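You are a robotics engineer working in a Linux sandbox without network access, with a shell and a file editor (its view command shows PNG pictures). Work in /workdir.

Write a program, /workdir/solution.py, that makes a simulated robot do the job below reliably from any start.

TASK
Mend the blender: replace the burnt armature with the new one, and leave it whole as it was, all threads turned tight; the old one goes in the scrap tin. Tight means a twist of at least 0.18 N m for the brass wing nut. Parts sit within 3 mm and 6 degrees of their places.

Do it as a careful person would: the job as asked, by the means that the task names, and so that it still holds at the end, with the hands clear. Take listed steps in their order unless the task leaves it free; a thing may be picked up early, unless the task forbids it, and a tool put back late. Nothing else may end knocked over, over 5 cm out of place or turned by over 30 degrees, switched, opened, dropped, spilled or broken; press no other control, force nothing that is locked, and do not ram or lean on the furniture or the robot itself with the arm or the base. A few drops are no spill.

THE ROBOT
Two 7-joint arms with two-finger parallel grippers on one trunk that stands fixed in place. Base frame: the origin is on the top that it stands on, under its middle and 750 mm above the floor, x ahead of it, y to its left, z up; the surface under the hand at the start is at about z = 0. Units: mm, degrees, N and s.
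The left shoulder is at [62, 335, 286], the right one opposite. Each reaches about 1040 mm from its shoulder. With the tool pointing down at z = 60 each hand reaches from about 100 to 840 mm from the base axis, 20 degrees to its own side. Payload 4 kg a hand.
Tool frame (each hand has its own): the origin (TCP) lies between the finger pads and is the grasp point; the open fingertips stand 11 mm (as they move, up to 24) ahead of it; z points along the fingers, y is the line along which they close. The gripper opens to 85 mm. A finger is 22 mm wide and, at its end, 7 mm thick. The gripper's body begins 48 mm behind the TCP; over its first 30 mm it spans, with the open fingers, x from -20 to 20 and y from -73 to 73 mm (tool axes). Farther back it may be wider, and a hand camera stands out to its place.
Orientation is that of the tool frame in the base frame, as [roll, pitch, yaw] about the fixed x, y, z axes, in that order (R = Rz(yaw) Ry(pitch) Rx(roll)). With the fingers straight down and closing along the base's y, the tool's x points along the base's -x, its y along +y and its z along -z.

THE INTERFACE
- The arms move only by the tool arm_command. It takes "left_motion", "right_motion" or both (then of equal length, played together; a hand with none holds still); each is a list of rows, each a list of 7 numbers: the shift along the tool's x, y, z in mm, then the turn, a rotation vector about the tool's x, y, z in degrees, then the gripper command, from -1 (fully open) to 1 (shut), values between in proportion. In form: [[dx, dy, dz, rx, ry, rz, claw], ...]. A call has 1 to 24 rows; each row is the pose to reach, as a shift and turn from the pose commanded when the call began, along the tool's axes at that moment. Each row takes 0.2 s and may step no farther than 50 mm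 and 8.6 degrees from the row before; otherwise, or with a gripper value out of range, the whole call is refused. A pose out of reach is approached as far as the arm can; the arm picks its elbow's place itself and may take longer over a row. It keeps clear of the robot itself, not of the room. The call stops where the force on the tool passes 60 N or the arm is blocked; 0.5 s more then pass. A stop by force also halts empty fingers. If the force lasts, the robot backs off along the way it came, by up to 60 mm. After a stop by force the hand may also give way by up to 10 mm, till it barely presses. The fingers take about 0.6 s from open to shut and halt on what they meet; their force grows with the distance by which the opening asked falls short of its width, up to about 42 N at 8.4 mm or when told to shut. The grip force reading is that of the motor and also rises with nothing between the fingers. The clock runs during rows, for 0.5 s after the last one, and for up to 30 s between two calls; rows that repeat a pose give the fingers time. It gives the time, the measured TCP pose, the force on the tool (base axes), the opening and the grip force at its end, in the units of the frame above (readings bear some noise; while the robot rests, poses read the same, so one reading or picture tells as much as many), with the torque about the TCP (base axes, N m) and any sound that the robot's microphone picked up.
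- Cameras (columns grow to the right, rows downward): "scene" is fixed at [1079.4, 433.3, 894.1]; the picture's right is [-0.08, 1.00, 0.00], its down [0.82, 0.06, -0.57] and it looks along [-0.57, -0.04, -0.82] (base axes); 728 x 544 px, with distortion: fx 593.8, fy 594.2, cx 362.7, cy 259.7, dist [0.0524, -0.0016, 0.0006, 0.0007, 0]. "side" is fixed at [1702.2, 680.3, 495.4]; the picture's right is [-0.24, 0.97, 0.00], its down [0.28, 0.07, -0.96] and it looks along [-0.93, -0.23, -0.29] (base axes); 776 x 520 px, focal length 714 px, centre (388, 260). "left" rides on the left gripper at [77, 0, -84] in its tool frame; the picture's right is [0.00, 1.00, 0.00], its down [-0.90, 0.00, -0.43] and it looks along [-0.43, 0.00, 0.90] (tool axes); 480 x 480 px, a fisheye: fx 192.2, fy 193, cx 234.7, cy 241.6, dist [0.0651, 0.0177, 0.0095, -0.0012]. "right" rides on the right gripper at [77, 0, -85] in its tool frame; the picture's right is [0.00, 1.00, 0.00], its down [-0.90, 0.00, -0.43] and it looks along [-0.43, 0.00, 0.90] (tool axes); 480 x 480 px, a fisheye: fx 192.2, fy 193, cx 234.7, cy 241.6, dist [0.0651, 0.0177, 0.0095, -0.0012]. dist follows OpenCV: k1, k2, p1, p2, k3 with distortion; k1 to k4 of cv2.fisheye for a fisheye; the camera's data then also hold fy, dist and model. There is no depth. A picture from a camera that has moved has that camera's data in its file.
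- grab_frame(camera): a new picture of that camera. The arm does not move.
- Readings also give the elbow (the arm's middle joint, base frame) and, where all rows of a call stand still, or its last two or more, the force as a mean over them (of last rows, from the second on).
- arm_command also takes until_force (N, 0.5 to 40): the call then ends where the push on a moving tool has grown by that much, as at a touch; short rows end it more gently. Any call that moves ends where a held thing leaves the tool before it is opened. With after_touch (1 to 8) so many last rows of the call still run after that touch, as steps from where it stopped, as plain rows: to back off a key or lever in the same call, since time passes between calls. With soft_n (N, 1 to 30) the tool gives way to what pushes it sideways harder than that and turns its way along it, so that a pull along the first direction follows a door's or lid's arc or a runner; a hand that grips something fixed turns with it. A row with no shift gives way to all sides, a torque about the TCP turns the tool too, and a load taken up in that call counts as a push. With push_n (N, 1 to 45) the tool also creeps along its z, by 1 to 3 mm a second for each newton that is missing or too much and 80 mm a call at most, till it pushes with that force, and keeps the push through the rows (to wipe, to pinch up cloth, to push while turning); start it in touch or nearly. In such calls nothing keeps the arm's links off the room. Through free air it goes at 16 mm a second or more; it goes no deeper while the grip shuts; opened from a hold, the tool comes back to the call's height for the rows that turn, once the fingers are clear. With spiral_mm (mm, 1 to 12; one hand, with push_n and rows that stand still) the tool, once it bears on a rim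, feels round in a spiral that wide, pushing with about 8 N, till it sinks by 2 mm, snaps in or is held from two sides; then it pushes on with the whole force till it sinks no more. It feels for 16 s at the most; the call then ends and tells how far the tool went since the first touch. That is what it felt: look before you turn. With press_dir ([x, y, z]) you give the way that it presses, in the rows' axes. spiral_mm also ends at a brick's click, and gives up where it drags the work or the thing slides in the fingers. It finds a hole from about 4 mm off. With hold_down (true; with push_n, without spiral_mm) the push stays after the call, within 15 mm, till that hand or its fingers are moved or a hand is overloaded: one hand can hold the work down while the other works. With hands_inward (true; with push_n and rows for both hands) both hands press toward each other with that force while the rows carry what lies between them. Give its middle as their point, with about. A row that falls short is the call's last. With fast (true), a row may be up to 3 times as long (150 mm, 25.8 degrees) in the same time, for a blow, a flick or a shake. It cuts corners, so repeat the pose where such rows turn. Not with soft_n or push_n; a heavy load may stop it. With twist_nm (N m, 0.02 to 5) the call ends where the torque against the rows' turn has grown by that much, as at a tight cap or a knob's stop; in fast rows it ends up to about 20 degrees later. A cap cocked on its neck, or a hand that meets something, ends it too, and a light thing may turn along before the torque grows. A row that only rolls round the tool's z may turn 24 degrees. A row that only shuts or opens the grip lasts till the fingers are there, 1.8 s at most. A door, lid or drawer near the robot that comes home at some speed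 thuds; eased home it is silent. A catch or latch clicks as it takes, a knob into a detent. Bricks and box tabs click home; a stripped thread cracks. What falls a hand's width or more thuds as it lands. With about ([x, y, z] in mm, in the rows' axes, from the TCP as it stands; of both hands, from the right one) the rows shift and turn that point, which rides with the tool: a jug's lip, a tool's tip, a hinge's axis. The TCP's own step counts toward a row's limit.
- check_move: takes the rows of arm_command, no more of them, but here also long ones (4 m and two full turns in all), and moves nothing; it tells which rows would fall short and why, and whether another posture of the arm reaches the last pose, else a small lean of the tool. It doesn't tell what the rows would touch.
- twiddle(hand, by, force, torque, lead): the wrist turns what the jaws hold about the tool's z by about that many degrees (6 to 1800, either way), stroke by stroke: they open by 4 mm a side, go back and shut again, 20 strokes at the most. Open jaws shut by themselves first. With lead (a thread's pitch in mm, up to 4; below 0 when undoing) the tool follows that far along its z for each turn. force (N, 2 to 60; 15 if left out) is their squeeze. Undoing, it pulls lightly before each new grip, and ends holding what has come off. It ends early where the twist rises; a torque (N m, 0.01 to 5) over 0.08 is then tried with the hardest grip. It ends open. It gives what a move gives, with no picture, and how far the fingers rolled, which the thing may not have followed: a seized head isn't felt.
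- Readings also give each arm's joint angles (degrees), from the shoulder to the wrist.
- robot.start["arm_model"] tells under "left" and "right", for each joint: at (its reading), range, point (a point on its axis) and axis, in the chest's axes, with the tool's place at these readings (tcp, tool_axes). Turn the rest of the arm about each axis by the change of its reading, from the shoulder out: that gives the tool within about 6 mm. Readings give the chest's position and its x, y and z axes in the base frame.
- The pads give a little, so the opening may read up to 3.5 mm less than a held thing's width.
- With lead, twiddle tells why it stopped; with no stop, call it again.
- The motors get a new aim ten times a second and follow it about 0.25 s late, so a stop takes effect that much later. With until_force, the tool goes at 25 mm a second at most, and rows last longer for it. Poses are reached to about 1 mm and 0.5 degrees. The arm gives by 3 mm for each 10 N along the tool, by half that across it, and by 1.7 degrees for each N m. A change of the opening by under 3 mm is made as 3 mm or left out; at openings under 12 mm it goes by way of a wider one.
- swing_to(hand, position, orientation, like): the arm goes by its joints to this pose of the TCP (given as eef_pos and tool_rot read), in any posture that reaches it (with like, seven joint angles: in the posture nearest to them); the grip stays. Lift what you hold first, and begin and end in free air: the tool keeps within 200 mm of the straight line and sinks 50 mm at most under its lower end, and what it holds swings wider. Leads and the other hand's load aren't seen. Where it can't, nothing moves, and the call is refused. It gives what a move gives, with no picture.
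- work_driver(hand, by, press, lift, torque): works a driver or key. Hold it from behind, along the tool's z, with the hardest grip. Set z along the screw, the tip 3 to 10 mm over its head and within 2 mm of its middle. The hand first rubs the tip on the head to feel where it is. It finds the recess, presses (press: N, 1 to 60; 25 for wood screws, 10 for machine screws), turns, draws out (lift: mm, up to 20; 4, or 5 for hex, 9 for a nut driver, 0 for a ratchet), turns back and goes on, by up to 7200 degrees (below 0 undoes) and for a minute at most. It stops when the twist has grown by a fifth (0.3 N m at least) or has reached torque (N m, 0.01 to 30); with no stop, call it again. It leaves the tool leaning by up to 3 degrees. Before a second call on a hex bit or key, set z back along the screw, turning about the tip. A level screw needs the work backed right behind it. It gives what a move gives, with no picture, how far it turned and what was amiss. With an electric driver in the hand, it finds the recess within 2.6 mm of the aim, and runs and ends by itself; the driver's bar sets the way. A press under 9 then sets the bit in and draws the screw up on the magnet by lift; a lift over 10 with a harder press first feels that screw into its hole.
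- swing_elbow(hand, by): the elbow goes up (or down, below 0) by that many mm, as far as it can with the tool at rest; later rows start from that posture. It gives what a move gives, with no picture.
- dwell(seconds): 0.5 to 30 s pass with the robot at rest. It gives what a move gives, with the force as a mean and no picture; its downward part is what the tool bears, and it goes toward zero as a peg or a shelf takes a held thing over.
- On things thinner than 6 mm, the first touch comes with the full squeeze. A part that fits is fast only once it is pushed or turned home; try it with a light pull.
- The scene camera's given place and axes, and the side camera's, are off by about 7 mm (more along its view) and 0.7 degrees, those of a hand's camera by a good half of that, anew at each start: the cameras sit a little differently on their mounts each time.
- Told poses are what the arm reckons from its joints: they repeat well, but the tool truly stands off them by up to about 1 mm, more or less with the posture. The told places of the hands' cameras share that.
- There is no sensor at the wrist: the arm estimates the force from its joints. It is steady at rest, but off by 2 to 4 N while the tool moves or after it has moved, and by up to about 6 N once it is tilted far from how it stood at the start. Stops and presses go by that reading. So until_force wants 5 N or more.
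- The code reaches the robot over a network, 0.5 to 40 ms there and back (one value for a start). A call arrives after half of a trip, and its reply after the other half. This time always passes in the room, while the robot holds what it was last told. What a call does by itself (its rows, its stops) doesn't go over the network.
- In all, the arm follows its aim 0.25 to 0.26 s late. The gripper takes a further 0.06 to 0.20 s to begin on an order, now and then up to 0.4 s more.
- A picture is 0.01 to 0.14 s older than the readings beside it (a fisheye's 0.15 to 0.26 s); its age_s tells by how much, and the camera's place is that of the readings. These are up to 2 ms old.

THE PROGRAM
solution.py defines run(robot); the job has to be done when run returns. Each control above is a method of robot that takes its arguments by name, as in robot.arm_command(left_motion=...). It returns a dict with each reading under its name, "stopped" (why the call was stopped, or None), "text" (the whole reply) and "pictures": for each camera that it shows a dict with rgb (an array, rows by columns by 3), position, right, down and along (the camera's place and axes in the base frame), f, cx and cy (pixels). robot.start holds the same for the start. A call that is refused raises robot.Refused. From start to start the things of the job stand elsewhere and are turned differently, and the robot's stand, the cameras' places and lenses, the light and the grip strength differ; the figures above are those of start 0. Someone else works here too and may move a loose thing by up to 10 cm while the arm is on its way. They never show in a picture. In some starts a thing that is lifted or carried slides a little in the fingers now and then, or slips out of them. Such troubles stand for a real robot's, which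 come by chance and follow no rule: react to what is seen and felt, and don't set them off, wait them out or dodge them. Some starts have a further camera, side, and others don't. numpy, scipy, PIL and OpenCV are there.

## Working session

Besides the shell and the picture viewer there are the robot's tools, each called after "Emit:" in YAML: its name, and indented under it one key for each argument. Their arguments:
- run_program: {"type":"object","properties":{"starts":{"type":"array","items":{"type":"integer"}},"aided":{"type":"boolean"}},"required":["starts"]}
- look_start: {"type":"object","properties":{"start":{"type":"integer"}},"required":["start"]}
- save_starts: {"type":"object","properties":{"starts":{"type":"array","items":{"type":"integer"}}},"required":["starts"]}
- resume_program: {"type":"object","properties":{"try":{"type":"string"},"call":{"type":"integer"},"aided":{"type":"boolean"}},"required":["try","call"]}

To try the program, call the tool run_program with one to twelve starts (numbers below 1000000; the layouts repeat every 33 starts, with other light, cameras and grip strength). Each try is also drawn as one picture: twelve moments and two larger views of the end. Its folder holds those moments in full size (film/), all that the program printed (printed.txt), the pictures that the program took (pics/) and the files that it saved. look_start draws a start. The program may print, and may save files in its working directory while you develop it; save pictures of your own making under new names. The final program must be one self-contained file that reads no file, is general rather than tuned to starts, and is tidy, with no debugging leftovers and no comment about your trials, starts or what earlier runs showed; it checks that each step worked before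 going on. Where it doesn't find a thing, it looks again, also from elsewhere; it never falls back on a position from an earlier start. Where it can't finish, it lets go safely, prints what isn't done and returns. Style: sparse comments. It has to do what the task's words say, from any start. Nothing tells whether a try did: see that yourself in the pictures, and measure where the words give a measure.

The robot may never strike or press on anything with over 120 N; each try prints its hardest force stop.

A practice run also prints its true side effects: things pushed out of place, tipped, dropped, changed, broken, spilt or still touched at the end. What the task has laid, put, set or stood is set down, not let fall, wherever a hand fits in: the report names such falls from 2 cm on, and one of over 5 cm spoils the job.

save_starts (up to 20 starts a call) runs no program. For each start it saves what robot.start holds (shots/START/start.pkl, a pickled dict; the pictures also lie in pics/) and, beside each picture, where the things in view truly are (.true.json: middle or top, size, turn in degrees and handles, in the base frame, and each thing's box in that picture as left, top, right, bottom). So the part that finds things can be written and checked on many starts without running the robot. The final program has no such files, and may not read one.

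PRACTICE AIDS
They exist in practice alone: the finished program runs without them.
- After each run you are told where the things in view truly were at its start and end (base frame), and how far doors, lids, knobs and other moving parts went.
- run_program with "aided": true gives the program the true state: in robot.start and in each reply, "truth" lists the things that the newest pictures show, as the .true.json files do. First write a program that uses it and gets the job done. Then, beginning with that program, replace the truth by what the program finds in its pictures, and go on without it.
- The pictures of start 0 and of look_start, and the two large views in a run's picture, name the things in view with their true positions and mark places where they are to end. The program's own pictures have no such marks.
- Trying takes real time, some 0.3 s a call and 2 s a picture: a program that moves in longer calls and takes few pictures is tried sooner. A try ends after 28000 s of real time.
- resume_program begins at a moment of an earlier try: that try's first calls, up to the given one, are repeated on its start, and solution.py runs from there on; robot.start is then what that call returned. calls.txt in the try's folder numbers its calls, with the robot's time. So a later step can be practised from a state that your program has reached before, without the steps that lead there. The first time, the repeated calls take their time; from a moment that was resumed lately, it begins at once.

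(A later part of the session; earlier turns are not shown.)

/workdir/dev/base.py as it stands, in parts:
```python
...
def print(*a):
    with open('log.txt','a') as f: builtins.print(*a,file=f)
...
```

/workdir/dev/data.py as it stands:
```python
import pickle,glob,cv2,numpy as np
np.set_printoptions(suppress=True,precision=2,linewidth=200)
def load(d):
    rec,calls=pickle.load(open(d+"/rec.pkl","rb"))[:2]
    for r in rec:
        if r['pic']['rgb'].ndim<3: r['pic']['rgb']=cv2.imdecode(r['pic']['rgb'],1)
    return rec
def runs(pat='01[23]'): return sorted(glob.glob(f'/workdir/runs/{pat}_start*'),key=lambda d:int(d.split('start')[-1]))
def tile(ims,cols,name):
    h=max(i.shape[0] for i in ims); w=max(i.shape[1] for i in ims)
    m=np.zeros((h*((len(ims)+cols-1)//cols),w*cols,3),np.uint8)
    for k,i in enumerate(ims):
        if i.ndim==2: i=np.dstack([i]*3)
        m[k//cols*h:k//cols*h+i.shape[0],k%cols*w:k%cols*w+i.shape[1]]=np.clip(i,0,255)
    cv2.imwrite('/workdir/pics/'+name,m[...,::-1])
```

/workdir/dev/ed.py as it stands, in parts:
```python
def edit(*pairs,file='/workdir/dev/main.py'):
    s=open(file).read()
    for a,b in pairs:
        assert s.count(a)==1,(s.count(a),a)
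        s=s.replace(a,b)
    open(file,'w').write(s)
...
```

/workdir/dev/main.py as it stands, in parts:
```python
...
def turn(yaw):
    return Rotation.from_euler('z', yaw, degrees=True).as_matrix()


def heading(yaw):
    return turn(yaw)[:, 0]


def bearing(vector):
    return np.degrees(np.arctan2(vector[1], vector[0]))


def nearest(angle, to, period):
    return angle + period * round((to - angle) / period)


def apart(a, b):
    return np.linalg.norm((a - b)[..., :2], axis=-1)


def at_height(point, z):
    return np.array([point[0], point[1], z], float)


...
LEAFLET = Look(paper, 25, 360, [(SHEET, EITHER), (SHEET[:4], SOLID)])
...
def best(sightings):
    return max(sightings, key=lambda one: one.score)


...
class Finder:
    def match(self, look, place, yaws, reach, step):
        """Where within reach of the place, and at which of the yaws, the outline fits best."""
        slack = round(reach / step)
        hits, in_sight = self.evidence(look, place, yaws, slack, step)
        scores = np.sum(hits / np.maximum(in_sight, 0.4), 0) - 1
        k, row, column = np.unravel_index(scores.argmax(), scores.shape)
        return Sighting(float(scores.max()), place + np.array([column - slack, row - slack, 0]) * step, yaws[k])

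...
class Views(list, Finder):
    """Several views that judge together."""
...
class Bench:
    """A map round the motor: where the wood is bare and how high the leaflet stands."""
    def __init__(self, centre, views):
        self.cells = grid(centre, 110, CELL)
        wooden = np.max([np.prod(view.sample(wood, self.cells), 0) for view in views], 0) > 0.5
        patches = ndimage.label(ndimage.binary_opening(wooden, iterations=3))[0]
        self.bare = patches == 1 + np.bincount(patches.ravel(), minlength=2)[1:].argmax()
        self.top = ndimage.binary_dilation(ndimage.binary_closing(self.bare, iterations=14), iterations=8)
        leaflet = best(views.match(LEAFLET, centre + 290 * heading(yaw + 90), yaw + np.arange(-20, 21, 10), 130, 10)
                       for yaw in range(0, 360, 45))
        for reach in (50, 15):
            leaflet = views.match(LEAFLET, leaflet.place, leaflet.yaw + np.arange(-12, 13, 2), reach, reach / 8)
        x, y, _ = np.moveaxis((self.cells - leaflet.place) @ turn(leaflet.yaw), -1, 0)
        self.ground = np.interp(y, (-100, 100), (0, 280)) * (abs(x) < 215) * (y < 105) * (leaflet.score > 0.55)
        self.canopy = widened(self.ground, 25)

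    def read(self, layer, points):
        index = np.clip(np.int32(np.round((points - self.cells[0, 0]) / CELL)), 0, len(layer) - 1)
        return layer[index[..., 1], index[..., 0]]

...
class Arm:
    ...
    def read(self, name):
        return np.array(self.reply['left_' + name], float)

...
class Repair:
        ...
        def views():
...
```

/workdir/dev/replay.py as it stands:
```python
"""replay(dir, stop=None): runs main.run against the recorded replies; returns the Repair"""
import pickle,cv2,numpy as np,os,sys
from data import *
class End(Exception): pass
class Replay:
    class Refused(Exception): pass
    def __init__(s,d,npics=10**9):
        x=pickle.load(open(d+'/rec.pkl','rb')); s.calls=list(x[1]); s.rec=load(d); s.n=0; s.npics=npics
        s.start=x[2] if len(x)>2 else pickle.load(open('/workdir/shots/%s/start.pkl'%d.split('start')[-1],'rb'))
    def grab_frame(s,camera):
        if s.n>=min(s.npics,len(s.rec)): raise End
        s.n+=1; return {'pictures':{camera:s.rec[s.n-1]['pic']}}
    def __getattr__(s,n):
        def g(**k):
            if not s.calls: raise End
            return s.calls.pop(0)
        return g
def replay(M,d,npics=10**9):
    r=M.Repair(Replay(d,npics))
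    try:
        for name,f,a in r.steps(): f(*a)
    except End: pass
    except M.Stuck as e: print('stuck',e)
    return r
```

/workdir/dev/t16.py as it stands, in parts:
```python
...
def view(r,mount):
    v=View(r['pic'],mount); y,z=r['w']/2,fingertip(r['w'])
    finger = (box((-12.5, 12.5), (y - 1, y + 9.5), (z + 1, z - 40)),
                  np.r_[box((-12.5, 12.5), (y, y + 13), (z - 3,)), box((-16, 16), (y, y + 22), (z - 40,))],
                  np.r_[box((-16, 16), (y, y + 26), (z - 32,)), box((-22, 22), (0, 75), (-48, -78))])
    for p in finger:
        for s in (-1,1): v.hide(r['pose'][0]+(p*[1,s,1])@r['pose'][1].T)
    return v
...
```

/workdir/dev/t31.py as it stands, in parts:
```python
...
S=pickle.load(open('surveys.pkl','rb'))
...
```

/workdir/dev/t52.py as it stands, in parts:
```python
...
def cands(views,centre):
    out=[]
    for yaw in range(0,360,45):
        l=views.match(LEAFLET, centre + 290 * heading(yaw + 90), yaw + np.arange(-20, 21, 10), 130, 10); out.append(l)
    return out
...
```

```bash
cd /workdir && sed -n 860,1400p dev/main.py
```

```text
        yaws = part.yaw - WING_LEAD * (rest is NUT) + np.array(sorted(range(-720, 721, period), key=abs))
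        yaws = yaws[abs(yaws - self.arm.middle(part.place)) < 180]
        home = bearing(SHOULDER - part.place)
        for low_things in (True, False):
            heights = self.heights(part, low_things)
            for by, margin in ((0, 10), (0, 5), (8, 5), (16, 5), (0, 0), (8, 0), (16, 0), (25, 0), (35, 0)):
                wide = widened(heights, margin)
                for toward, yaw in product((0, 45, -45, 90, -90, 135, -135, 180) if by else (0,), yaws):
                    lean = leaning(home + toward, by)
                    deep = dip(rest.opening, tool_axes(yaw, lean)) < rest.grip - fingertip(rest.width) + 4
                    if deep and self.fits(rest, part.place, yaw, lean, wide):
                        yield yaw, lean

    def plan_grip(self, part):
        return next(self.grips(part, 180 if part.rest.look.symmetry else 15), None)

    def plan_turn(self, part):
        """The yaw and lean of a grip from which a lying part can be turned toward upright."""
        rest, middle = part.rest, self.arm.middle(part.place)
        period = 360 if rest.tilt % 180 else part.kind.look.symmetry or 30
        heights = widened(self.heights(part), 5)
        yaws = nearest(part.yaw, middle, period) + np.array(sorted(range(-360, 361, period), key=abs))
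        poses = ((yaw, leaning(yaw, rest.lean)) for yaw in yaws)
        return next((pose for pose in poses if self.fits(rest, part.place, *pose, heights)), None)

    # Moving

    def rest_right_hand(self):
        start = self.robot.start
        inverse = Rotation.from_euler('xyz', start['right_tool_rot'], degrees=True).inv()
        way = inverse.apply([0, min(0, -120 - start['right_eef_pos'][1]), 0])
        self.robot.arm_command(right_motion=[[*(way * k / 12).tolist(), 0, 0, 0, -1] for k in range(1, 13)])

    def route(self, end, yaw, lean):
        """The legs that lead up, across over everything on the bench and down to the end."""
        start = self.arm.aim
        height = max(self.carry_height(), end[2])
        for aim in [start, *self.arm.leg(start, at=end, yaw=yaw, lean=lean)] if self.bench else ():
            spare = self.bench.clearance(self.bench.canopy, at_height(aim.at, 0), tool_axes(aim.yaw, aim.lean), aim.opening)
            height = max(height, self.carry_height() - HOVER_Z - spare)
        return [dict(at=self.above(start.at, max(height, start.at[2]), start.lean)),
                dict(at=self.above(end, height, lean), yaw=yaw, lean=lean), dict(at=end)]

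    def travel(self, place, yaw, z=None, lean=UPRIGHT):
        arm = self.arm
        end = at_height(place, self.carry_height() if z is None else z)
        for _ in range(2):
            arm.raise_elbow()
            if arm.play(self.route(end, yaw, lean)):
                arm.raise_elbow()
                return
            if arm.reply['stopped']:
                arm.go(hold=2)
                break
        raise Stuck('the arm does not get through')

    @staticmethod
    def above(point, z, lean=UPRIGHT):
        """The point at height z, shifted toward or away from the shoulder as far as the reach demands."""
        point = at_height(point, z)
        for _ in range(40):
            if not in_reach(point, tool_axes(0, lean)):
                point = point + np.sign(apart(point, SHOULDER) - 300) * 5 * heading(bearing(SHOULDER - point))
        return point

    def hover(self, part, yaw):
        """Brings the hand over the part's seat; yaw is a function, as the motor may have been turned."""
        self.travel(self.seat(part), yaw())
        while not self.check_motor():
            self.travel(self.seat(part), yaw())

    def holds(self, part):
        return abs(self.arm.read('opening') - part.kind.width) < 2.5 and self.arm.read('grasp_force') > 4

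    def grip(self, part, squeeze=LIGHT):
        """The part has to rest on something, as the jaws give for a moment when the grip is eased."""
        self.arm.go(opening=max(part.kind.width - squeeze, 0))
        return self.holds(part)

    def let_go(self, part, rise):
        self.arm.load = None
        self.arm.play([dict(opening=part.rest.opening), dict(at=self.arm.aim.at + rise * UP, step=12)])

    def touch(self, tcp):
        """Goes straight down until something is met; gives the height over where that was expected."""
        for force in (8, 10):
            self.arm.go(at=tcp - 5 * UP, step=3, until_force=force)
            if self.arm.position[2] < tcp[2] + 1.5:
                break
        return self.arm.position[2] - tcp[2]

    def park(self, part):
        """Sets the held part down on a place that it sees to be bare, the new armature in its block."""
        arm, kind = self.arm, part.kind
        options = [[(arm.aim.yaw + spin - back, UPRIGHT) for back in (0, 2 * WING_LEAD * (kind is NUT))]
                   for spin in (0, -90, 90, -180, 180)]
        for _ in range(4):
            spot, yaw = (self.block, self.arm.middle(self.block)) if part is self.new else self.free_spot(part, options)[:2]
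            tcp = spot + kind.grip * UP
            part.yaw += yaw - arm.aim.yaw
            self.travel(tcp, yaw)
            if part is self.new or self.is_bare(spot, kind.radius):
                if arm.go(at=tcp + 60 * UP) and arm.go(at=tcp + 20 * UP, step=5, until_force=12) and part.place is None:
                    self.offsets.append(self.seen_in_hand(part, WING_LEAD))
                if self.touch(tcp) < SLIDE:
                    part.place = spot
                    self.let_go(part, 35)
                    return
            self.obstacles[len(self.obstacles)] = spot + drum(kind.radius, 0, 30)
        raise Stuck(f'the {part.name} could not be set down')

    def is_bare(self, spot, radius):
        points = grid(spot, radius, 1)
        amount, clear = self.look().sample(wood, points)
        arm = self.arm
        ahead = ((points - spot) @ arm.axes[:, 0] > -8) & (apart(points, spot) < radius)
        return np.mean((amount * clear)[ahead]) > 0.8

    def approach(self, part, z):
        """Brings the upright hand over the part and looks; None if it isn't there or the hand doesn't fit."""
        pose = self.plan_grip(part)
        if not pose or pose[1].any():
            return None
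        self.arm.go(opening=part.kind.opening)
        self.travel(part.place, pose[0], z)
        seen = self.look().locate(part.kind.look, part.place, 12, 0.25)
        return seen if seen.score > 0.55 else None

    def pick(self, part):
        """Takes the part from the bench, and takes it anew until it sits true in the fingers."""
        arm, kind = self.arm, part.kind
        bias = np.clip(np.median([offset for offset in self.offsets if np.isfinite(offset)] or 0), -2.5, 2.5)
        for attempt in range(8):
            if arm.load:
                return
            near = part.place[2] + kind.grip + (48 if kind is ARMATURE else 35)
            seen = self.approach(part, near)
            if not seen:
                self.find_spare() if part is self.new else self.stand_up(part)
                continue
            moved = apart(seen.place, part.place) > 5
            turned = nearest(seen.yaw - part.yaw, 0, 180) if kind.look.symmetry else 0
            part.note(seen)
            if moved or abs(turned) > 12:
                continue
            tcp = part.place + bias * heading(arm.aim.yaw) + kind.grip * UP
            arm.go(at=at_height(tcp, near), yaw=arm.aim.yaw + turned, hold=1)
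            arm.go(at=tcp, step=5, hold=1, until_force=12)
            if arm.position[2] > tcp[2] + 2 or not self.grip(part):
                self.let_go(part, near - arm.aim.at[2])
                continue
            arm.load = part
            if kind is ARMATURE:
                arm.go(at=tcp + 45 * UP, step=4)
                return
            arm.go(at=tcp + 20 * UP, step=10)
            if abs(self.seen_in_hand(part, -WING_LEAD) - bias) < 2.2 + attempt / 2:
                return
            self.park(part)
        raise Stuck(f'the {part.name} could not be picked up')

    # Stray parts

    def retrieve(self, part):
        """Gets back a part that has left the fingers: from the motor into the hand, or else onto its foot."""
        fell = self.arm.position
        self.arm.go(opening=part.rest.opening, hold=5)
        if apart(fell, self.seat(part)) < 30 and self.lift_off(part):
            return True
        self.travel(self.motor.place, self.motor.yaw, 260)
        self.check_motor()
        if part is self.burnt:
            self.check_scrapped()
        elif part is self.new:
            self.find_spare()
        else:
            part.place = fell
            self.stand_up(part)
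        return True

    def stand_up(self, part):
        """Finds the part, and moves and turns it grip by grip until the hand can take it upright."""
        for _ in range(9):
            self.find(part)
            rest = part.rest
            turning = self.plan_turn(part) if rest.tilt else None
            pose = turning or self.plan_grip(part)
            if pose and not rest.tilt and not pose[1].any() and self.from_plate(part.place) > min(rest.radius, 24):
                return
            if not pose and rest.radius < 30:
                part.rest = rest._replace(opening=2 * rest.radius + 14, grip=rest.grip + 2)
                pose = next(self.grips(part, 15), None)
            if not pose:
                raise Stuck(f'the hand cannot get at the {part.name}')
            if self.seize(part, *pose):
                self.lay_down(part, bool(turning))
        raise Stuck(f'the {part.name} could not be stood up')

    def seize(self, part, yaw, lean):
        arm, rest = self.arm, part.rest
        tcp = self.grip_point(rest, part.place, tool_axes(yaw, lean))
        arm.go(opening=rest.opening)
        self.travel(tcp, yaw, tcp[2] + 45, lean)
        arm.go(at=tcp, step=4, hold=1, until_force=12)
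        arm.go(opening=0)
        if arm.position[2] > tcp[2] + 10 or arm.read('opening') < 2.5:
            self.let_go(part, 45)
            return False
        arm.load = part
        arm.go(at=arm.aim.at + 45 * UP, step=6)
        return True

    def lay_down(self, part, turning):
        """Sets a seized part down in the open: turned toward upright, or else handy for the grip that turns it."""
        arm, rest, middle = self.arm, part.rest, self.arm.middle(self.motor.place)
        options = []
        for yaw in middle + np.array([0, -30, 30, -60, 60, -90, 90, -120, 120]):
            again = nearest(part.yaw + yaw - arm.aim.yaw, middle, 360 if rest.tilt % 180 else 180)
            if turning:
                options.append([(yaw, leaning(yaw, min(rest.lean - rest.tilt, MAX_LEAN)))])
            elif abs(again - middle) < 125:
                options.append([(yaw, turn(yaw - arm.aim.yaw) @ arm.aim.lean)]
                               + [(again + off, leaning(again + off, rest.lean)) for off in (-8, 8)])
        if turning:
            part.rest = rest = rest._replace(grip=0)
        spot, yaw, lean = self.free_spot(part, options)
        tcp = self.grip_point(rest._replace(grip=0), spot, tool_axes(yaw, lean))
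        self.travel(tcp, yaw, tcp[2] + 65, lean)
        self.touch(tcp)
        part.place = spot
        self.let_go(part, 45)

    # Taking apart

    def take_off(self, part):
        get = self.lift_off
        for _ in range(6):
            try:
                if get(part):
                    if self.arm.load:
                        self.scrap(part) if part is self.burnt else self.park(part)
                    return
            except Slipped:
                get = self.retrieve
        raise Stuck(f'the {part.name} does not come off')

    def lift_off(self, part):
        arm, part.rest = self.arm, part.kind
        arm.go(opening=part.kind.opening)
        self.hover(part, lambda: self.motor.yaw)
        if not (self.unscrew(part) if part.kind is NUT else self.pull_off(part)):
            self.let_go(part, HOVER_Z - arm.aim.at[2])
            return False
        arm.load, part.loose = part, True
        arm.go(at=at_height(arm.aim.at, self.carry_height()), step=7)
        return True

    def pull_off(self, part):
        arm, seat = self.arm, self.seat(part)
        part.yaw = arm.aim.yaw
        arm.go(at=seat, step=5, hold=1, until_force=12)
        if arm.position[2] > seat[2] + 2:
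            return False
        if part.loose:
            return self.grip(part, FIRM)
        if part.kind is COUPLER and self.grip(part, FIRM):
            arm.go(at=seat + 24 * UP, step=2, hold=3)
            if arm.read('ft_force')[2] < -9:
                arm.go(at=seat, step=2)
                return False
            arm.go(at=seat + PUSH_FIT * UP, step=4)
        return self.grip(part)

    def regrip(self, nut, yaw):
        """Lets go of the nut, turns the wrist back over its wings and takes it again."""
        at, over = self.seat(nut) + nut.lift * UP, self.seat(nut) + (THREAD + 17) * UP
        self.arm.play([dict(opening=NUT.opening), dict(at=over, lean=UPRIGHT, step=9, hold=1),
                       dict(yaw=yaw, spin=22.5, hold=1)])
        self.arm.go(at=at, step=5, hold=1, until_force=14)
        return self.arm.position[2] < at[2] + 2 and self.grip(nut, FIRM)

    def wings(self, nut):
        """The yaw of a nut's wings on its stud, or None if it isn't there."""
        self.arm.go(opening=NUT.opening)
        self.hover(nut, lambda: nearest(self.motor.yaw + 180 * (nut.offset > 0), self.arm.middle(self.motor.place), 360))
        seen = self.look().locate(FITTED_NUT, self.on_motor(nut.offset, 0, NUT.seat + nut.lift), 3, 0.25)
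        return seen.yaw if seen.score > 0.2 else None

    def unscrew(self, nut):
        """Turns the nut up its stud, near the top with a light pull; a loose one is first only pulled."""
        arm, yaw = self.arm, None
        for stroke in range(24):
            low, high = self.stroke()
            if yaw is None:
                wings = self.wings(nut)
                if wings is None:
                    return False
                yaw = nearest(wings + WING_LEAD, low + 70, 180)
            if not self.regrip(nut, yaw):
                yaw = None
                continue
            at, before = arm.aim.at, arm.position[2]
            end = yaw if nut.loose and not stroke else high
            gain = PITCH * (end - yaw) / 360
            pull = 4 if nut.lift > THREAD - 0.8 else gain
            turned = arm.go(at=at + pull * UP, yaw=end, spin=20, hold=1)
            nut.lift, nut.yaw = min(nut.lift + gain, THREAD), end - WING_LEAD
            if turned and arm.position[2] - before > 2.2:
                arm.go(at=at + gain * UP)
                return self.grip(nut)
            yaw = low if turned and end == high else None
        return False

    def scrap(self, part):
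        """Leans the armature into a corner of the tin, which is too short for it to lie in."""
        arm = self.arm
        for _ in range(4):
            corner, yaw, lean, rest = self.plan_scrap(part)
            self.travel(rest - 10 * heading(corner), yaw, rest[2] + 85, lean)
            if self.tin_stands():
                arm.go(at=rest + 10 * UP - 5 * heading(corner), step=5, until_force=12)
                if self.tin_stands():
                    arm.go(at=at_height(arm.aim.at, rest[2] - 8), step=2, until_force=8)
                    if arm.position[2] < rest[2] + 16:
                        arm.load = None
                        back = -tool_axes(yaw, lean)[:, 2]
                        arm.play([dict(opening=14), dict(opening=30, hold=2), dict(at=arm.aim.at + 60 * back, step=10)])
                        return self.check_scrapped()
            arm.go(at=at_height(arm.aim.at, rest[2] + 85), step=10)
            self.find_tin()
        raise Stuck('the burnt armature does not go into the tin')

    def plan_scrap(self, part):
        home = bearing(SHOULDER - self.tin.place)
        heights = widened(self.heights(part), 5)
        corners = [nearest(self.tin.yaw + 45 + 90 * k, home, 360) for k in range(4)]
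        for corner in sorted(corners, key=lambda corner: abs(corner - home)):
            lean = leaning(corner, 32)
            yaw = nearest(corner + 45, self.arm.middle(self.tin.place), 90)
            axes = tool_axes(yaw, lean)
            rest = self.tin.place - 14 * heading(corner) + TIN_FLOOR * UP - ARMATURE.grip * axes[:, 2]
            if in_reach(rest + 85 * UP, axes) and self.bench.clearance(heights, rest, axes, ARMATURE.opening) > -15:
                return corner, yaw, lean, rest
        raise Stuck('the hand cannot get at the tin')

    def tin_stands(self):
        seen = self.look().locate(TIN, self.tin.place, 25, 1)
        return seen.score > 0.4 and apart(seen.place, self.tin.place) < 9

    def check_scrapped(self):
        """The dark armature has to hide the middle of the tin's bright floor."""
        for yaw in self.arm.middle(self.tin.place) + np.array([0, 45]):
            view = self.look_from(self.tin.place + 85 * heading(yaw), yaw, HOVER_Z)
            floor = view.locate(TIN, self.tin.place, 15, 1).place + TIN_FLOOR * UP
            if view.sample(dark, grid(floor, 12, 1))[0].mean() > 0.3:
                return
        raise Stuck('the burnt armature is not in the tin')

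    # Putting together

    def put_on(self, part):
        arm, kind, astray = self.arm, part.kind, False
        for _ in range(6):
            try:
                if astray:
                    self.retrieve(part)
                self.pick(part)
                held_at = arm.aim.yaw
                self.hover(part, lambda: self.stroke()[1] if kind is NUT else self.motor.yaw)
                part.yaw += arm.aim.yaw - held_at
                astray = self.holds(part) and self.insert(part, self.seat(part))
                if not astray:
                    self.park(part)
                    continue
                part.place = arm.load = None
                if self.screw_down(part) if kind is NUT else self.press_home(part):
                    return
            except Slipped:
                astray = True
        raise Stuck(f'the {part.name} does not go on')

    def insert(self, part, seat):
        """Lowers the held part to its seat; where it lands on something, tries again a little aside."""
        arm, kind = self.arm, part.kind
        top, slack = (STUD_TOP, 2.2) if kind is NUT else (STATOR_TOP + 6, 5) if kind is ARMATURE else (SHAFT_TOP, 13)
        clear = seat[2] + top - kind.seat + 6
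        seat = seat + THREAD * UP * (kind is NUT)
        nudges = [(0, 0)] + [(radius, angle) for radius in (1.3, 2.6) for angle in (0, 180, 90, 270)]
        for radius, angle in nudges:
            aim = seat + radius * heading(arm.aim.yaw + angle)
            arm.go(at=at_height(aim, clear), step=5, hold=1, until_force=12)
            for force in (9, 22, 22) if kind is COUPLER else (9, 12, 12):
                if force > 12:
                    self.grip(part, FIRM)
                arm.go(at=aim - UP * (force * 0.3 + 1.5), step=3, until_force=force)
                if arm.position[2] < seat[2] + 1.2:
                    break
                aim = at_height(arm.position, seat[2]) if apart(arm.position, seat) < 4 else aim
            if arm.position[2] < seat[2] + slack:
                return self.holds(part)
            arm.go(at=at_height(arm.aim.at, max(clear, arm.position[2] + 4)), step=6)
            arm.settle()
        return False

    def screw_down(self, nut):
        """Turns the nut down its stud; True if it comes tight at the thread's end."""
        arm, tight = self.arm, False
        self.grip(nut, FIRM)
        arm.go(at=at_height(arm.aim.at, arm.position[2] - 3))
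        for stroke in range(18):
            low, high = self.stroke()
            nut.lift = max(THREAD - stroke * PITCH / 2, 0)
            if stroke and not self.regrip(nut, high):
                wings = self.wings(nut)
                if wings is None or not self.regrip(nut, nearest(wings - WING_LEAD, high - 70, 180)):
                    break
            spin, limit = (15, 0.6) if nut.lift > 0.7 else (4, 0.45)
            for _ in range(12):
                lower = arm.aim.at - UP * PITCH * (arm.aim.yaw - low) / 360
                if tight or arm.go(at=lower, yaw=low, spin=spin, twist_nm=limit):
                    break
                tight = self.tighten(low)
            if tight:
                break
        self.let_go(nut, HOVER_Z - arm.aim.at[2])
        return tight and nut.lift < 2.4

    def tighten(self, low):
        """Turns on in small steps while the twist grows; False if the nut still runs free."""
        twists = []
        while len(twists) < 16 and self.arm.aim.yaw > low - 35:
            self.arm.go(yaw=self.arm.aim.yaw - 3, spin=1.5)
            twists.append(self.arm.twist())
            if len(twists) >= 3 and np.mean(twists[-3:]) > TIGHT_NM - 0.04:
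                return True
            if len(twists) >= 6 and np.mean(twists[-3:]) < 0.2:
                break
        return False

    def press_home(self, part):
        """Lets go and presses on the part's top with the fingertips; True if that is at its proper height."""
        arm, kind = self.arm, part.kind
        top = self.on_motor(0, 0, kind.seat + kind.height + PRESSING_REACH)
        self.let_go(part, top[2] + 18 - arm.aim.at[2])
        arm.go(at=top + 18 * UP)
        arm.settle()
        arm.go(opening=12 if kind.seat + kind.height < SHAFT_TOP else 0)
        proud = self.touch(top)
        if kind is COUPLER:
            arm.go(at=top - 28 * UP, step=1.5, until_force=40)
            proud = arm.position[2] - top[2]
        arm.go(at=top + 8 * UP, step=6)
        return abs(proud) < 2.5

    def withdraw(self):
        """Sets down whatever is still held and takes the hand clear."""
        arm = self.arm
        if arm.load:
            with suppress(Stuck, Slipped, self.robot.Refused):
                self.park(arm.load)
        if arm.load:
            grip, arm.load = arm.load.kind.grip, None
            self.touch(at_height(arm.aim.at, grip))
        arm.go(opening=max(arm.aim.opening, min(float(arm.read('opening')) + 10, 85)))
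        arm.go(at=self.above(arm.aim.at, max(arm.aim.at[2], 300), arm.aim.lean), step=15)


def run(robot):
    repair = Repair(robot)
    steps = repair.steps()
    try:
        while steps:
            _, step, arguments = steps[0]
            step(*arguments)
            steps.pop(0)
        print('The blender is mended.')
    except (Stuck, Slipped, robot.Refused) as trouble:
        print(f'Stopped: {trouble}. Not done: {"; ".join(name for name, _, _ in steps)}.')
    with suppress(robot.Refused):
        repair.withdraw()
```

```bash
cd /workdir/dev && cat t52.py && cat t31.py && cat build.sh && cat ed.py
```

```text
from t31 import *
import sys
def cands(views,centre):
    out=[]
    for yaw in range(0,360,45):
        l=views.match(LEAFLET, centre + 290 * heading(yaw + 90), yaw + np.arange(-20, 21, 10), 130, 10); out.append(l)
    return out
if __name__=='__main__':
  rec=load('/workdir/runs/027_start21'); last=None
  for r in rec:
    for t in r['truth'] or []:
        if 'leaflet' in t['name']:
            if t['centre']!=last: last=t['centre']; print(r['t'],last,t['yaw'],r['tag'][:50],'prev',globals().get('prev'))
            prev=r['t']
  for d in runs('022')+runs('023')+runs('026')+runs('027'):
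    if d in S: continue
    rec=pickle.load(open(d+'/rec.pkl','rb'))[0]; T=[t for r in rec[:12] for t in (r['truth'] or []) if 'leaflet' in t['name']]
    high=[r for r in rec[:14] if abs(r['pose'][0][2]-340)<3][-4:]
    for r in high: r['pic']['rgb']=cv2.imdecode(r['pic']['rgb'],1)
    if T: S[d]=(high,rec[-1]['mount'],T[0])
  pickle.dump(S,open('surveys.pkl','wb'))
  for d,(high,mount,t) in S.items():
    C=cands(Views(view(r,mount) for r in high),np.array([595,494,0.])); T=np.array(t['centre'])
    good=max([c.score for c in C if apart(c.place,T)<80],default=0); bad=max(c.score for c in C if apart(c.place,T)>250)
    print(d.split('start')[1],'%.2f/%.2f'%(good,bad),end='  ')
from data import *
import main as M
from main import *
from t16 import view
from replay import replay
import pickle,os
if not os.path.exists('surveys.pkl'):
    S={}
    for d in runs('017')+runs('019')+runs('020'):
        rec=load(d); x=pickle.load(open(d+'/rec.pkl','rb'))
        T=[t for r in rec[:6] for t in (r['truth'] or []) if 'leaflet' in t['name']]
        high=[r for r in rec[:14] if abs(r['pose'][0][2]-340)<3][-4:]
        if T: S[d]=(high,rec[-1]['mount'],T[0])
    pickle.dump(S,open('surveys.pkl','wb'))
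S=pickle.load(open('surveys.pkl','rb'))
if __name__=='__main__':
  print(len(S)); ims=[]
  for d in list(S)[::9][:2]:
    high,mount,t=S[d]
    for r in high:
        v=view(r,mount); im=r['pic']['rgb'].copy()
        q=np.array([[-210,-96,2],[210,-96,2],[210,96,265],[-210,96,265],[-210,-96,2]],float)
        P=np.concatenate([np.linspace(a,b,25) for a,b in zip(q,q[1:])])
        for p in v.pixels(at_height(t['centre'],0)+P@turn(t['yaw']).T): cv2.circle(im,tuple(np.int32(p)),1,(255,0,0),-1)
        ims.append(im)
  tile(ims,4,'a.png')
  R=np.array([[*((np.array(t['centre'])-[595,494,0])@turn(45))[:2],t['yaw']-45] for _,_,t in S.values()]); print(R.min(0),R.max(0))
#!/bin/sh
# build.sh [extra.py]: solution.py = main.py + hooks (+ extra); build.sh clean: final file
cd /workdir/dev
if [ "$1" = clean ]; then cp main.py ../solution.py; else cat main.py hooks.py "$@" > ../solution.py; fi
python -m py_compile ../solution.py
def edit(*pairs,file='/workdir/dev/main.py'):
    s=open(file).read()
    for a,b in pairs:
        assert s.count(a)==1,(s.count(a),a)
        s=s.replace(a,b)
    open(file,'w').write(s)
def func(name,new,file='/workdir/dev/main.py'):
    import re
    s=open(file).read()
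    m=list(re.finditer(r'^( *)def %s\('%name,s,re.M)); assert len(m)==1,(name,len(m)); m=m[0]
    e=re.compile(r'\n+^ {0,%d}\S'%len(m[1]),re.M).search(s,m.end())
    open(file,'w').write(s[:m.start()]+new.strip('\n')+(s[e.start():] if e else '\n'))
```

```bash
cd /workdir/dev && cat data.py && cat lg.sh evs.sh dr.sh && ls && cat hooks.py
```

```text
import pickle,glob,cv2,numpy as np
np.set_printoptions(suppress=True,precision=2,linewidth=200)
def load(d):
    rec,calls=pickle.load(open(d+"/rec.pkl","rb"))[:2]
    for r in rec:
        if r['pic']['rgb'].ndim<3: r['pic']['rgb']=cv2.imdecode(r['pic']['rgb'],1)
    return rec
def runs(pat='01[23]'): return sorted(glob.glob(f'/workdir/runs/{pat}_start*'),key=lambda d:int(d.split('start')[-1]))
def tile(ims,cols,name):
    h=max(i.shape[0] for i in ims); w=max(i.shape[1] for i in ims)
    m=np.zeros((h*((len(ims)+cols-1)//cols),w*cols,3),np.uint8)
    for k,i in enumerate(ims):
        if i.ndim==2: i=np.dstack([i]*3)
        m[k//cols*h:k//cols*h+i.shape[0],k%cols*w:k%cols*w+i.shape[1]]=np.clip(i,0,255)
    cv2.imwrite('/workdir/pics/'+name,m[...,::-1])
#!/bin/sh
# lg.sh run 'from-regex' nlines
sed -n "/$2/,\$p" /workdir/runs/$1/log.txt | grep -v '^ *\[' | sed 's/  */ /g; s/\[ /[/g; s/ \]/]/g; s/arm_c //' | cut -c1-${4:-170} | head -$3
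#!/bin/sh
# unusual events of a batch
for d in /workdir/runs/$1_start*; do echo "== ${d##*/}"; awk '/> (take_off|put_on)/{cur=$0; sub(/.*> /,"",cur)} /left the tool|heard|EXC|> find |> recover|check_motor +False|is_bare.*False|= (insert|screw_down|press_home|unscrew) False|tin_stands +False|Traceback/{l=$0; gsub(/ +/," ",l); sub(/F \[[^]]*\] Tz [^ ]*/,"",l); if (l !~ /find new arm/ || $1>80) print "  ("cur")" substr(l,1,120)}' $d/log.txt | head -${2:-8}; done
#!/bin/sh
# one line for each deliberate drop
for d in /workdir/runs/$1_start*; do echo "== ${d##*/}"; awk '/DROP/{l=$0; gsub(/ +/," ",l); sub(/DROP /,"",l); gsub(/\.[0-9]?/,"",l); s=l} /FOUND/{l=$0; sub(/ \[.*/,"",l); n=split(l,a," "); t=$0; if(sub(/.*\], /,"",t)) sub(/\).*/,"",t); else t="?"; s=s" "(-a[n])((t==-a[n])?"":"/"t)} /check_motor +False/{s=s" MOVED"} /EMPTY TIN/{print} /RESULT/{l=$0; sub(/.*RESULT /,"",l); if(l~/^ok/) l="ok"; print s" => "l; s=""}' $d/log.txt | sed 's/water //g; s/wing //g; s/cooling //g; s/jar //g; s/top //g; s/\.0//g'; done
aided.py
base.py
build.sh
cal.pkl
data.py
dr.sh
drops.pkl
e1.py
e2.py
e3.py
ed.py
ev.py
evs.sh
hooks.py
lg.sh
main.py
main_v1.py
main_v2.py
main_v3.py
main_v4.py
mont.py
o0.txt
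replay.py
samples.pkl
surveys.pkl
t1.py
t10.py
t11.py
t12.py
t13.py
t14.py
t15.py
t16.py
t17.py
t18.py
t19.py
t2.py
t3.py
t30.py
t31.py
t32.py
t33.py
t34.py
t35.py
t4.py
t40.py
t41.py
t42.py
t43.py
t44.py
t45.py
t46.py
t47.py
t48.py
t49.py
t5.py
t50.py
t51.py
t52.py
t6.py
t7.py
t8.py
t9.py
vis.py
x1.py
x2.py
x3.py
x4.py
x5.py
x6.py
x7.py
x8.py


# ---- development hooks ----
import pickle, builtins, traceback, time
np.set_printoptions(suppress=True, precision=1, linewidth=250)
REC=[]; CALLS=[]; STACK=[]; NOW=[0]
def log(*a):
    with open('log.txt','a') as f: builtins.print('%6.1f'%NOW[0],' '*len(STACK),*a,file=f)
def fmt(x):
    if isinstance(x,Part): return x.name
    if isinstance(x,Sighting): return '<%.2f %s %.1f>'%x
    if isinstance(x,Look): return x.colour.__name__
    if isinstance(x,(tuple,list)): return '('+','.join(fmt(y) for y in x[:5])+')'
    if isinstance(x,float): return '%.2f'%x
    if isinstance(x,View) or callable(x): return '.'
    return str(x)
def wrap(cls,name,quiet=False):
    f=getattr(cls,name)
    def g(s,*a,**k):
        d=name+' '+' '.join(x.colour.__name__ if isinstance(x,Look) else fmt(x) for x in a)
        if not quiet: log('>',d)
        mute=bool(STACK) and STACK[-1].startswith(('search','motor_'))
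        STACK.append(d)
        try: r=f(s,*a,**k)
        except Exception as e: STACK.pop(); log('EXC',name,repr(e)); raise
        STACK.pop()
        if r is not None and not mute: log('=',d if quiet else name,fmt(r))
        if name=='find': log('FOUND',a[0].name,a[0].rest.tilt,a[0].place,'%.0f'%a[0].yaw,'TRUE',[(t['centre'],t['tilt']) for t in REC[-1]['truth'] or [] if a[0].name.split()[-1] in t['name'] and apart(np.array(t['centre']),a[0].place)<70])
        if name=='measure_motor': log('MOTOR',fmt(s.motor),s.mount.round(2).tolist())
        return r
    setattr(cls,name,g)
for n in 'find_motor measure_motor find_tin find park pick take_off unscrew scrap put_on insert screw_down tighten press_home withdraw retrieve stand_up seize lay_down lift_off find_spare check_scrapped'.split():
    if hasattr(Repair,n): wrap(Repair,n)
for n in 'check_motor seen_in_hand free_spot plan_grip plan_turn plan_scrap is_bare tin_stands wings touch'.split():
    if hasattr(Repair,n): wrap(Repair,n,True)
for n in 'locate search'.split(): wrap(View,n,True)
class Spy:
    def __init__(s,r): s._r=r; s.start=r.start; s.Refused=r.Refused; s.last=r.start
    def __getattr__(s,n):
        def g(**k):
            r=getattr(s._r,n)(**k)
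            if n=='check_move': log('? check',r['text'][:150]); CALLS.append(dict(r))
            elif n=='grab_frame':
                pic=dict(r['pictures'][k['camera']]); pic['rgb']=cv2.imencode('.png',pic['rgb'])[1]; l=s.last
                REC.append(dict(tag=' / '.join(STACK),pic=pic,truth=r.get('truth'),pose=(np.array(l['left_eef_pos']),Rotation.from_euler('xyz',l['left_tool_rot'],degrees=True).as_matrix()),w=l['left_opening'],t=l['t'],mount=JOB[0].mount))
                log('. pic',len(REC)-1)
            else:
                s.last=r; NOW[0]=r['t']; CALLS.append({a:b for a,b in r.items() if a!='pictures'})
                ex=[x for x in r['text'].split('\n') if x and not x.startswith(('t:','left_','right_','chest','left joints','right joints','stops so')) and 'as was asked' not in x and 'amount asked' not in x]
                log('. #%d'%(len(CALLS)+len(REC)),n[:5],np.array(r['left_eef_pos']),'y%.0f'%((r['left_tool_rot'][2]+180)%360-360),'F',np.array(r['left_ft_force']),'Tz',r['left_wrist_torque'][2],'w',r['left_opening'],'g%.0f'%r['left_grasp_force'],'STOP' if r['stopped'] else '',*(['!!',ex] if ex else []))
            return r
        return g
JOB=[]
_init=Repair.__init__
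def _i(s,r): JOB[:]=[s]; _init(s,r)
Repair.__init__=_i
_run=run
def run(robot):
    try: _run(Spy(robot))
    except Exception: log(traceback.format_exc()); builtins.print(traceback.format_exc()[-600:])
    finally: pickle.dump((REC,CALLS,dict(robot.start)),open('rec.pkl','wb'))
```

```bash
cd /workdir/dev && cat t16.py | head -20; cat > t53.py <<'E'
from t31 import *
from t52 import cands
out={}
for d,(high,mount,t) in S.items():
    C=cands(Views(view(r,mount) for r in high),np.array([595,494,0.])); T=np.array(t['centre'])
    out[d]=C
    good=max([c for c in C if apart(c.place,T)<80],key=lambda c:c.score,default=None); bad=max((c for c in C if apart(c.place,T)>250),key=lambda c:c.score)
    if good is None or good.score-bad.score<0.2: print(d.split('/')[-1],'%.2f'%(good.score if good else 0),T[:2].round(),round(t['yaw']),'bad %.2f'%bad.score,bad.place[:2].round(),bad.yaw)
pickle.dump(out,open('cands.pkl','wb'))
R=np.array([[*((np.array(t['centre'])-[595,494,0])@turn(45))[:2],t['yaw']-45] for _,_,t in S.values()]); print(len(S),R.min(0),R.max(0))
E
time python t53.py
```

```text
from data import *
import pickle,sys, main as M
from main import *
cal=pickle.load(open('cal.pkl','rb'))
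K=dict(coupler=COUPLER,slinger=SLINGER,nut=NUT,bracket=BRACKET,fan=FAN)
def view(r,mount):
    v=View(r['pic'],mount); y,z=r['w']/2,fingertip(r['w'])
    finger = (box((-12.5, 12.5), (y - 1, y + 9.5), (z + 1, z - 40)),
                  np.r_[box((-12.5, 12.5), (y, y + 13), (z - 3,)), box((-16, 16), (y, y + 22), (z - 40,))],
                  np.r_[box((-16, 16), (y, y + 26), (z - 32,)), box((-22, 22), (0, 75), (-48, -78))])
    for p in finger:
        for s in (-1,1): v.hide(r['pose'][0]+(p*[1,s,1])@r['pose'][1].T)
    return v
if __name__=='__main__':
  A=[];B=[];S=[]
  for d in runs():
    rec=load(d); mount=cal[d][:6]; a=[];b=[];s=[]
    for i,r in enumerate(rec):
        if r['tag'].startswith('low '):
            k=K[r['tag'].split()[1]]; p,R=r['pose']; yaw=bearing(-R[:,0])
017_start17 0.79 [400. 659.] 34 bad 0.63 [280. 219.] 135
017_start19 0.82 [384. 742.] 53 bad 0.62 [270. 229.] 135
017_start21 0.69 [471. 657.] 42 bad 0.68 [270. 229.] 135
017_start22 0.80 [398. 723.] 25 bad 0.61 [270. 239.] 135
017_start25 0.79 [435. 818.] 29 bad 0.62 [270. 229.] 135
019_start4 0.69 [525. 721.] 37 bad 0.65 [270. 229.] 135
019_start7 0.75 [437. 699.] 49 bad 0.65 [300. 199.] 135
019_start29 0.74 [449. 667.] 50 bad 0.65 [300. 199.] 135
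019_start30 0.73 [443. 661.] 51 bad 0.65 [290. 209.] 135
019_start31 0.68 [509. 720.] 42 bad 0.66 [290. 209.] 135
019_start32 0.81 [408. 699.] 54 bad 0.65 [290. 209.] 135
020_start17 0.79 [400. 659.] 34 bad 0.64 [280. 219.] 135
020_start25 0.77 [435. 818.] 29 bad 0.61 [270. 229.] 135
020_start103 0.70 [525. 721.] 37 bad 0.61 [270. 229.] 135
020_start106 0.77 [437. 699.] 49 bad 0.61 [290. 209.] 135
020_start107 0.76 [456. 741.] 25 bad 0.57 [270. 229.] 135
022_start17 0.79 [400. 659.] 34 bad 0.62 [290. 219.] 135
022_start22 0.81 [398. 723.] 25 bad 0.62 [270. 239.] 135
022_start25 0.78 [435. 818.] 29 bad 0.62 [270. 229.] 135
022_start30 0.73 [443. 661.] 51 bad 0.64 [290. 209.] 135
022_start103 0.69 [525. 721.] 37 bad 0.60 [280. 219.] 135
022_start108 0.79 [465. 698.] 55 bad 0.60 [270. 229.] 135
022_start111 0.73 [434. 691.] 30 bad 0.61 [270. 229.] 135
023_start4 0.69 [525. 721.] 37 bad 0.65 [280. 219.] 135
023_start7 0.76 [437. 699.] 49 bad 0.65 [300. 199.] 135
026_start8 0.79 [456. 741.] 25 bad 0.61 [270. 229.] 135
026_start9 0.80 [465. 698.] 55 bad 0.63 [270. 229.] 135
026_start11 0.76 [431. 683.] 49 bad 0.64 [290. 209.] 135
026_start12 0.74 [434. 691.] 30 bad 0.64 [270. 229.] 135
026_start14 0.83 [391. 791.] 34 bad 0.64 [280. 229.] 135
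026_start15 0.74 [385. 612.] 45 bad 0.59 [310. 189.] 135
027_start16 0.71 [508. 728.] 31 bad 0.58 [270. 229.] 135
027_start18 0.75 [396. 671.] 50 bad 0.56 [260. 239.] 135
027_start19 0.82 [384. 742.] 53 bad 0.63 [270. 229.] 135
027_start21 0.67 [471. 657.] 42 bad 0.68 [280. 219.] 135
70 [-82.73 202.94 -20.  ] [115.97 354.26  21.  ]
real	0m39.616s
user	0m35.787s
sys	0m1.427s
```

```bash
cd /workdir/dev && python - <<'E'
from ed import *
edit(("""        leaflet = best(views.match(LEAFLET, centre + 290 * heading(yaw + 90), yaw + np.arange(-20, 21, 10), 130, 10)
                       for yaw in range(0, 360, 45))
""","""        sides = [side for side in range(0, 360, 45) if abs(nearest(side - bearing(centre), 0, 360)) < 120]
        leaflet = best(views.match(LEAFLET, centre + 290 * heading(side), side - np.arange(70, 111, 10), 130, 10)
                       for side in sides)
"""))
E
cat > t54.py <<'E'
from t31 import *
out=pickle.load(open('cands.pkl','rb')); m=[]
c0=np.array([595,494,0.])
for d,(high,mount,t) in S.items():
    T=np.array(t['centre'])
    C=[c for c,yaw in zip(out[d],range(0,360,45)) if abs(nearest(yaw+90-bearing(c0),0,360))<120]
    good=max([c.score for c in C if apart(c.place,T)<80],default=0); bad=max((c.score for c in C if apart(c.place,T)>150))
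    B=Bench(c0,Views(view(r,mount) for r in high))
    q=np.array([[x,y,0] for x in np.linspace(-210,210,15) for y in np.linspace(-96,96,9)]); z=(q[:,1]+96.5)/193*265
    P=at_height(T,0)+q@turn(t['yaw']).T
    m.append((good,bad,good-bad,np.max(z-B.read(B.canopy,P)),np.mean(z-B.read(B.ground,P)>15)))
m=np.array(m); print(m.min(0),m.max(0)); print([(list(S)[k].split('/')[-1],m[k]) for k in np.argsort(-m[:,3])[:5]])
E
time python t54.py
```

```text
[  0.67   0.3    0.35 -15.69   0.  ] [  0.85   0.34   0.55 -15.69   0.07]
[('017_start17', array([  0.79,   0.31,   0.48, -15.69,   0.01])), ('017_start18', array([  0.76,   0.3 ,   0.46, -15.69,   0.  ])), ('017_start19', array([  0.82,   0.33,   0.49, -15.69,   0.01])), ('017_start20', array([  0.8 ,   0.32,   0.48, -15.69,   0.  ])), ('017_start21', array([  0.69,   0.33,   0.36, -15.69,   0.07]))]
real	1m36.086s
user	1m26.723s
sys	0m2.413s
```

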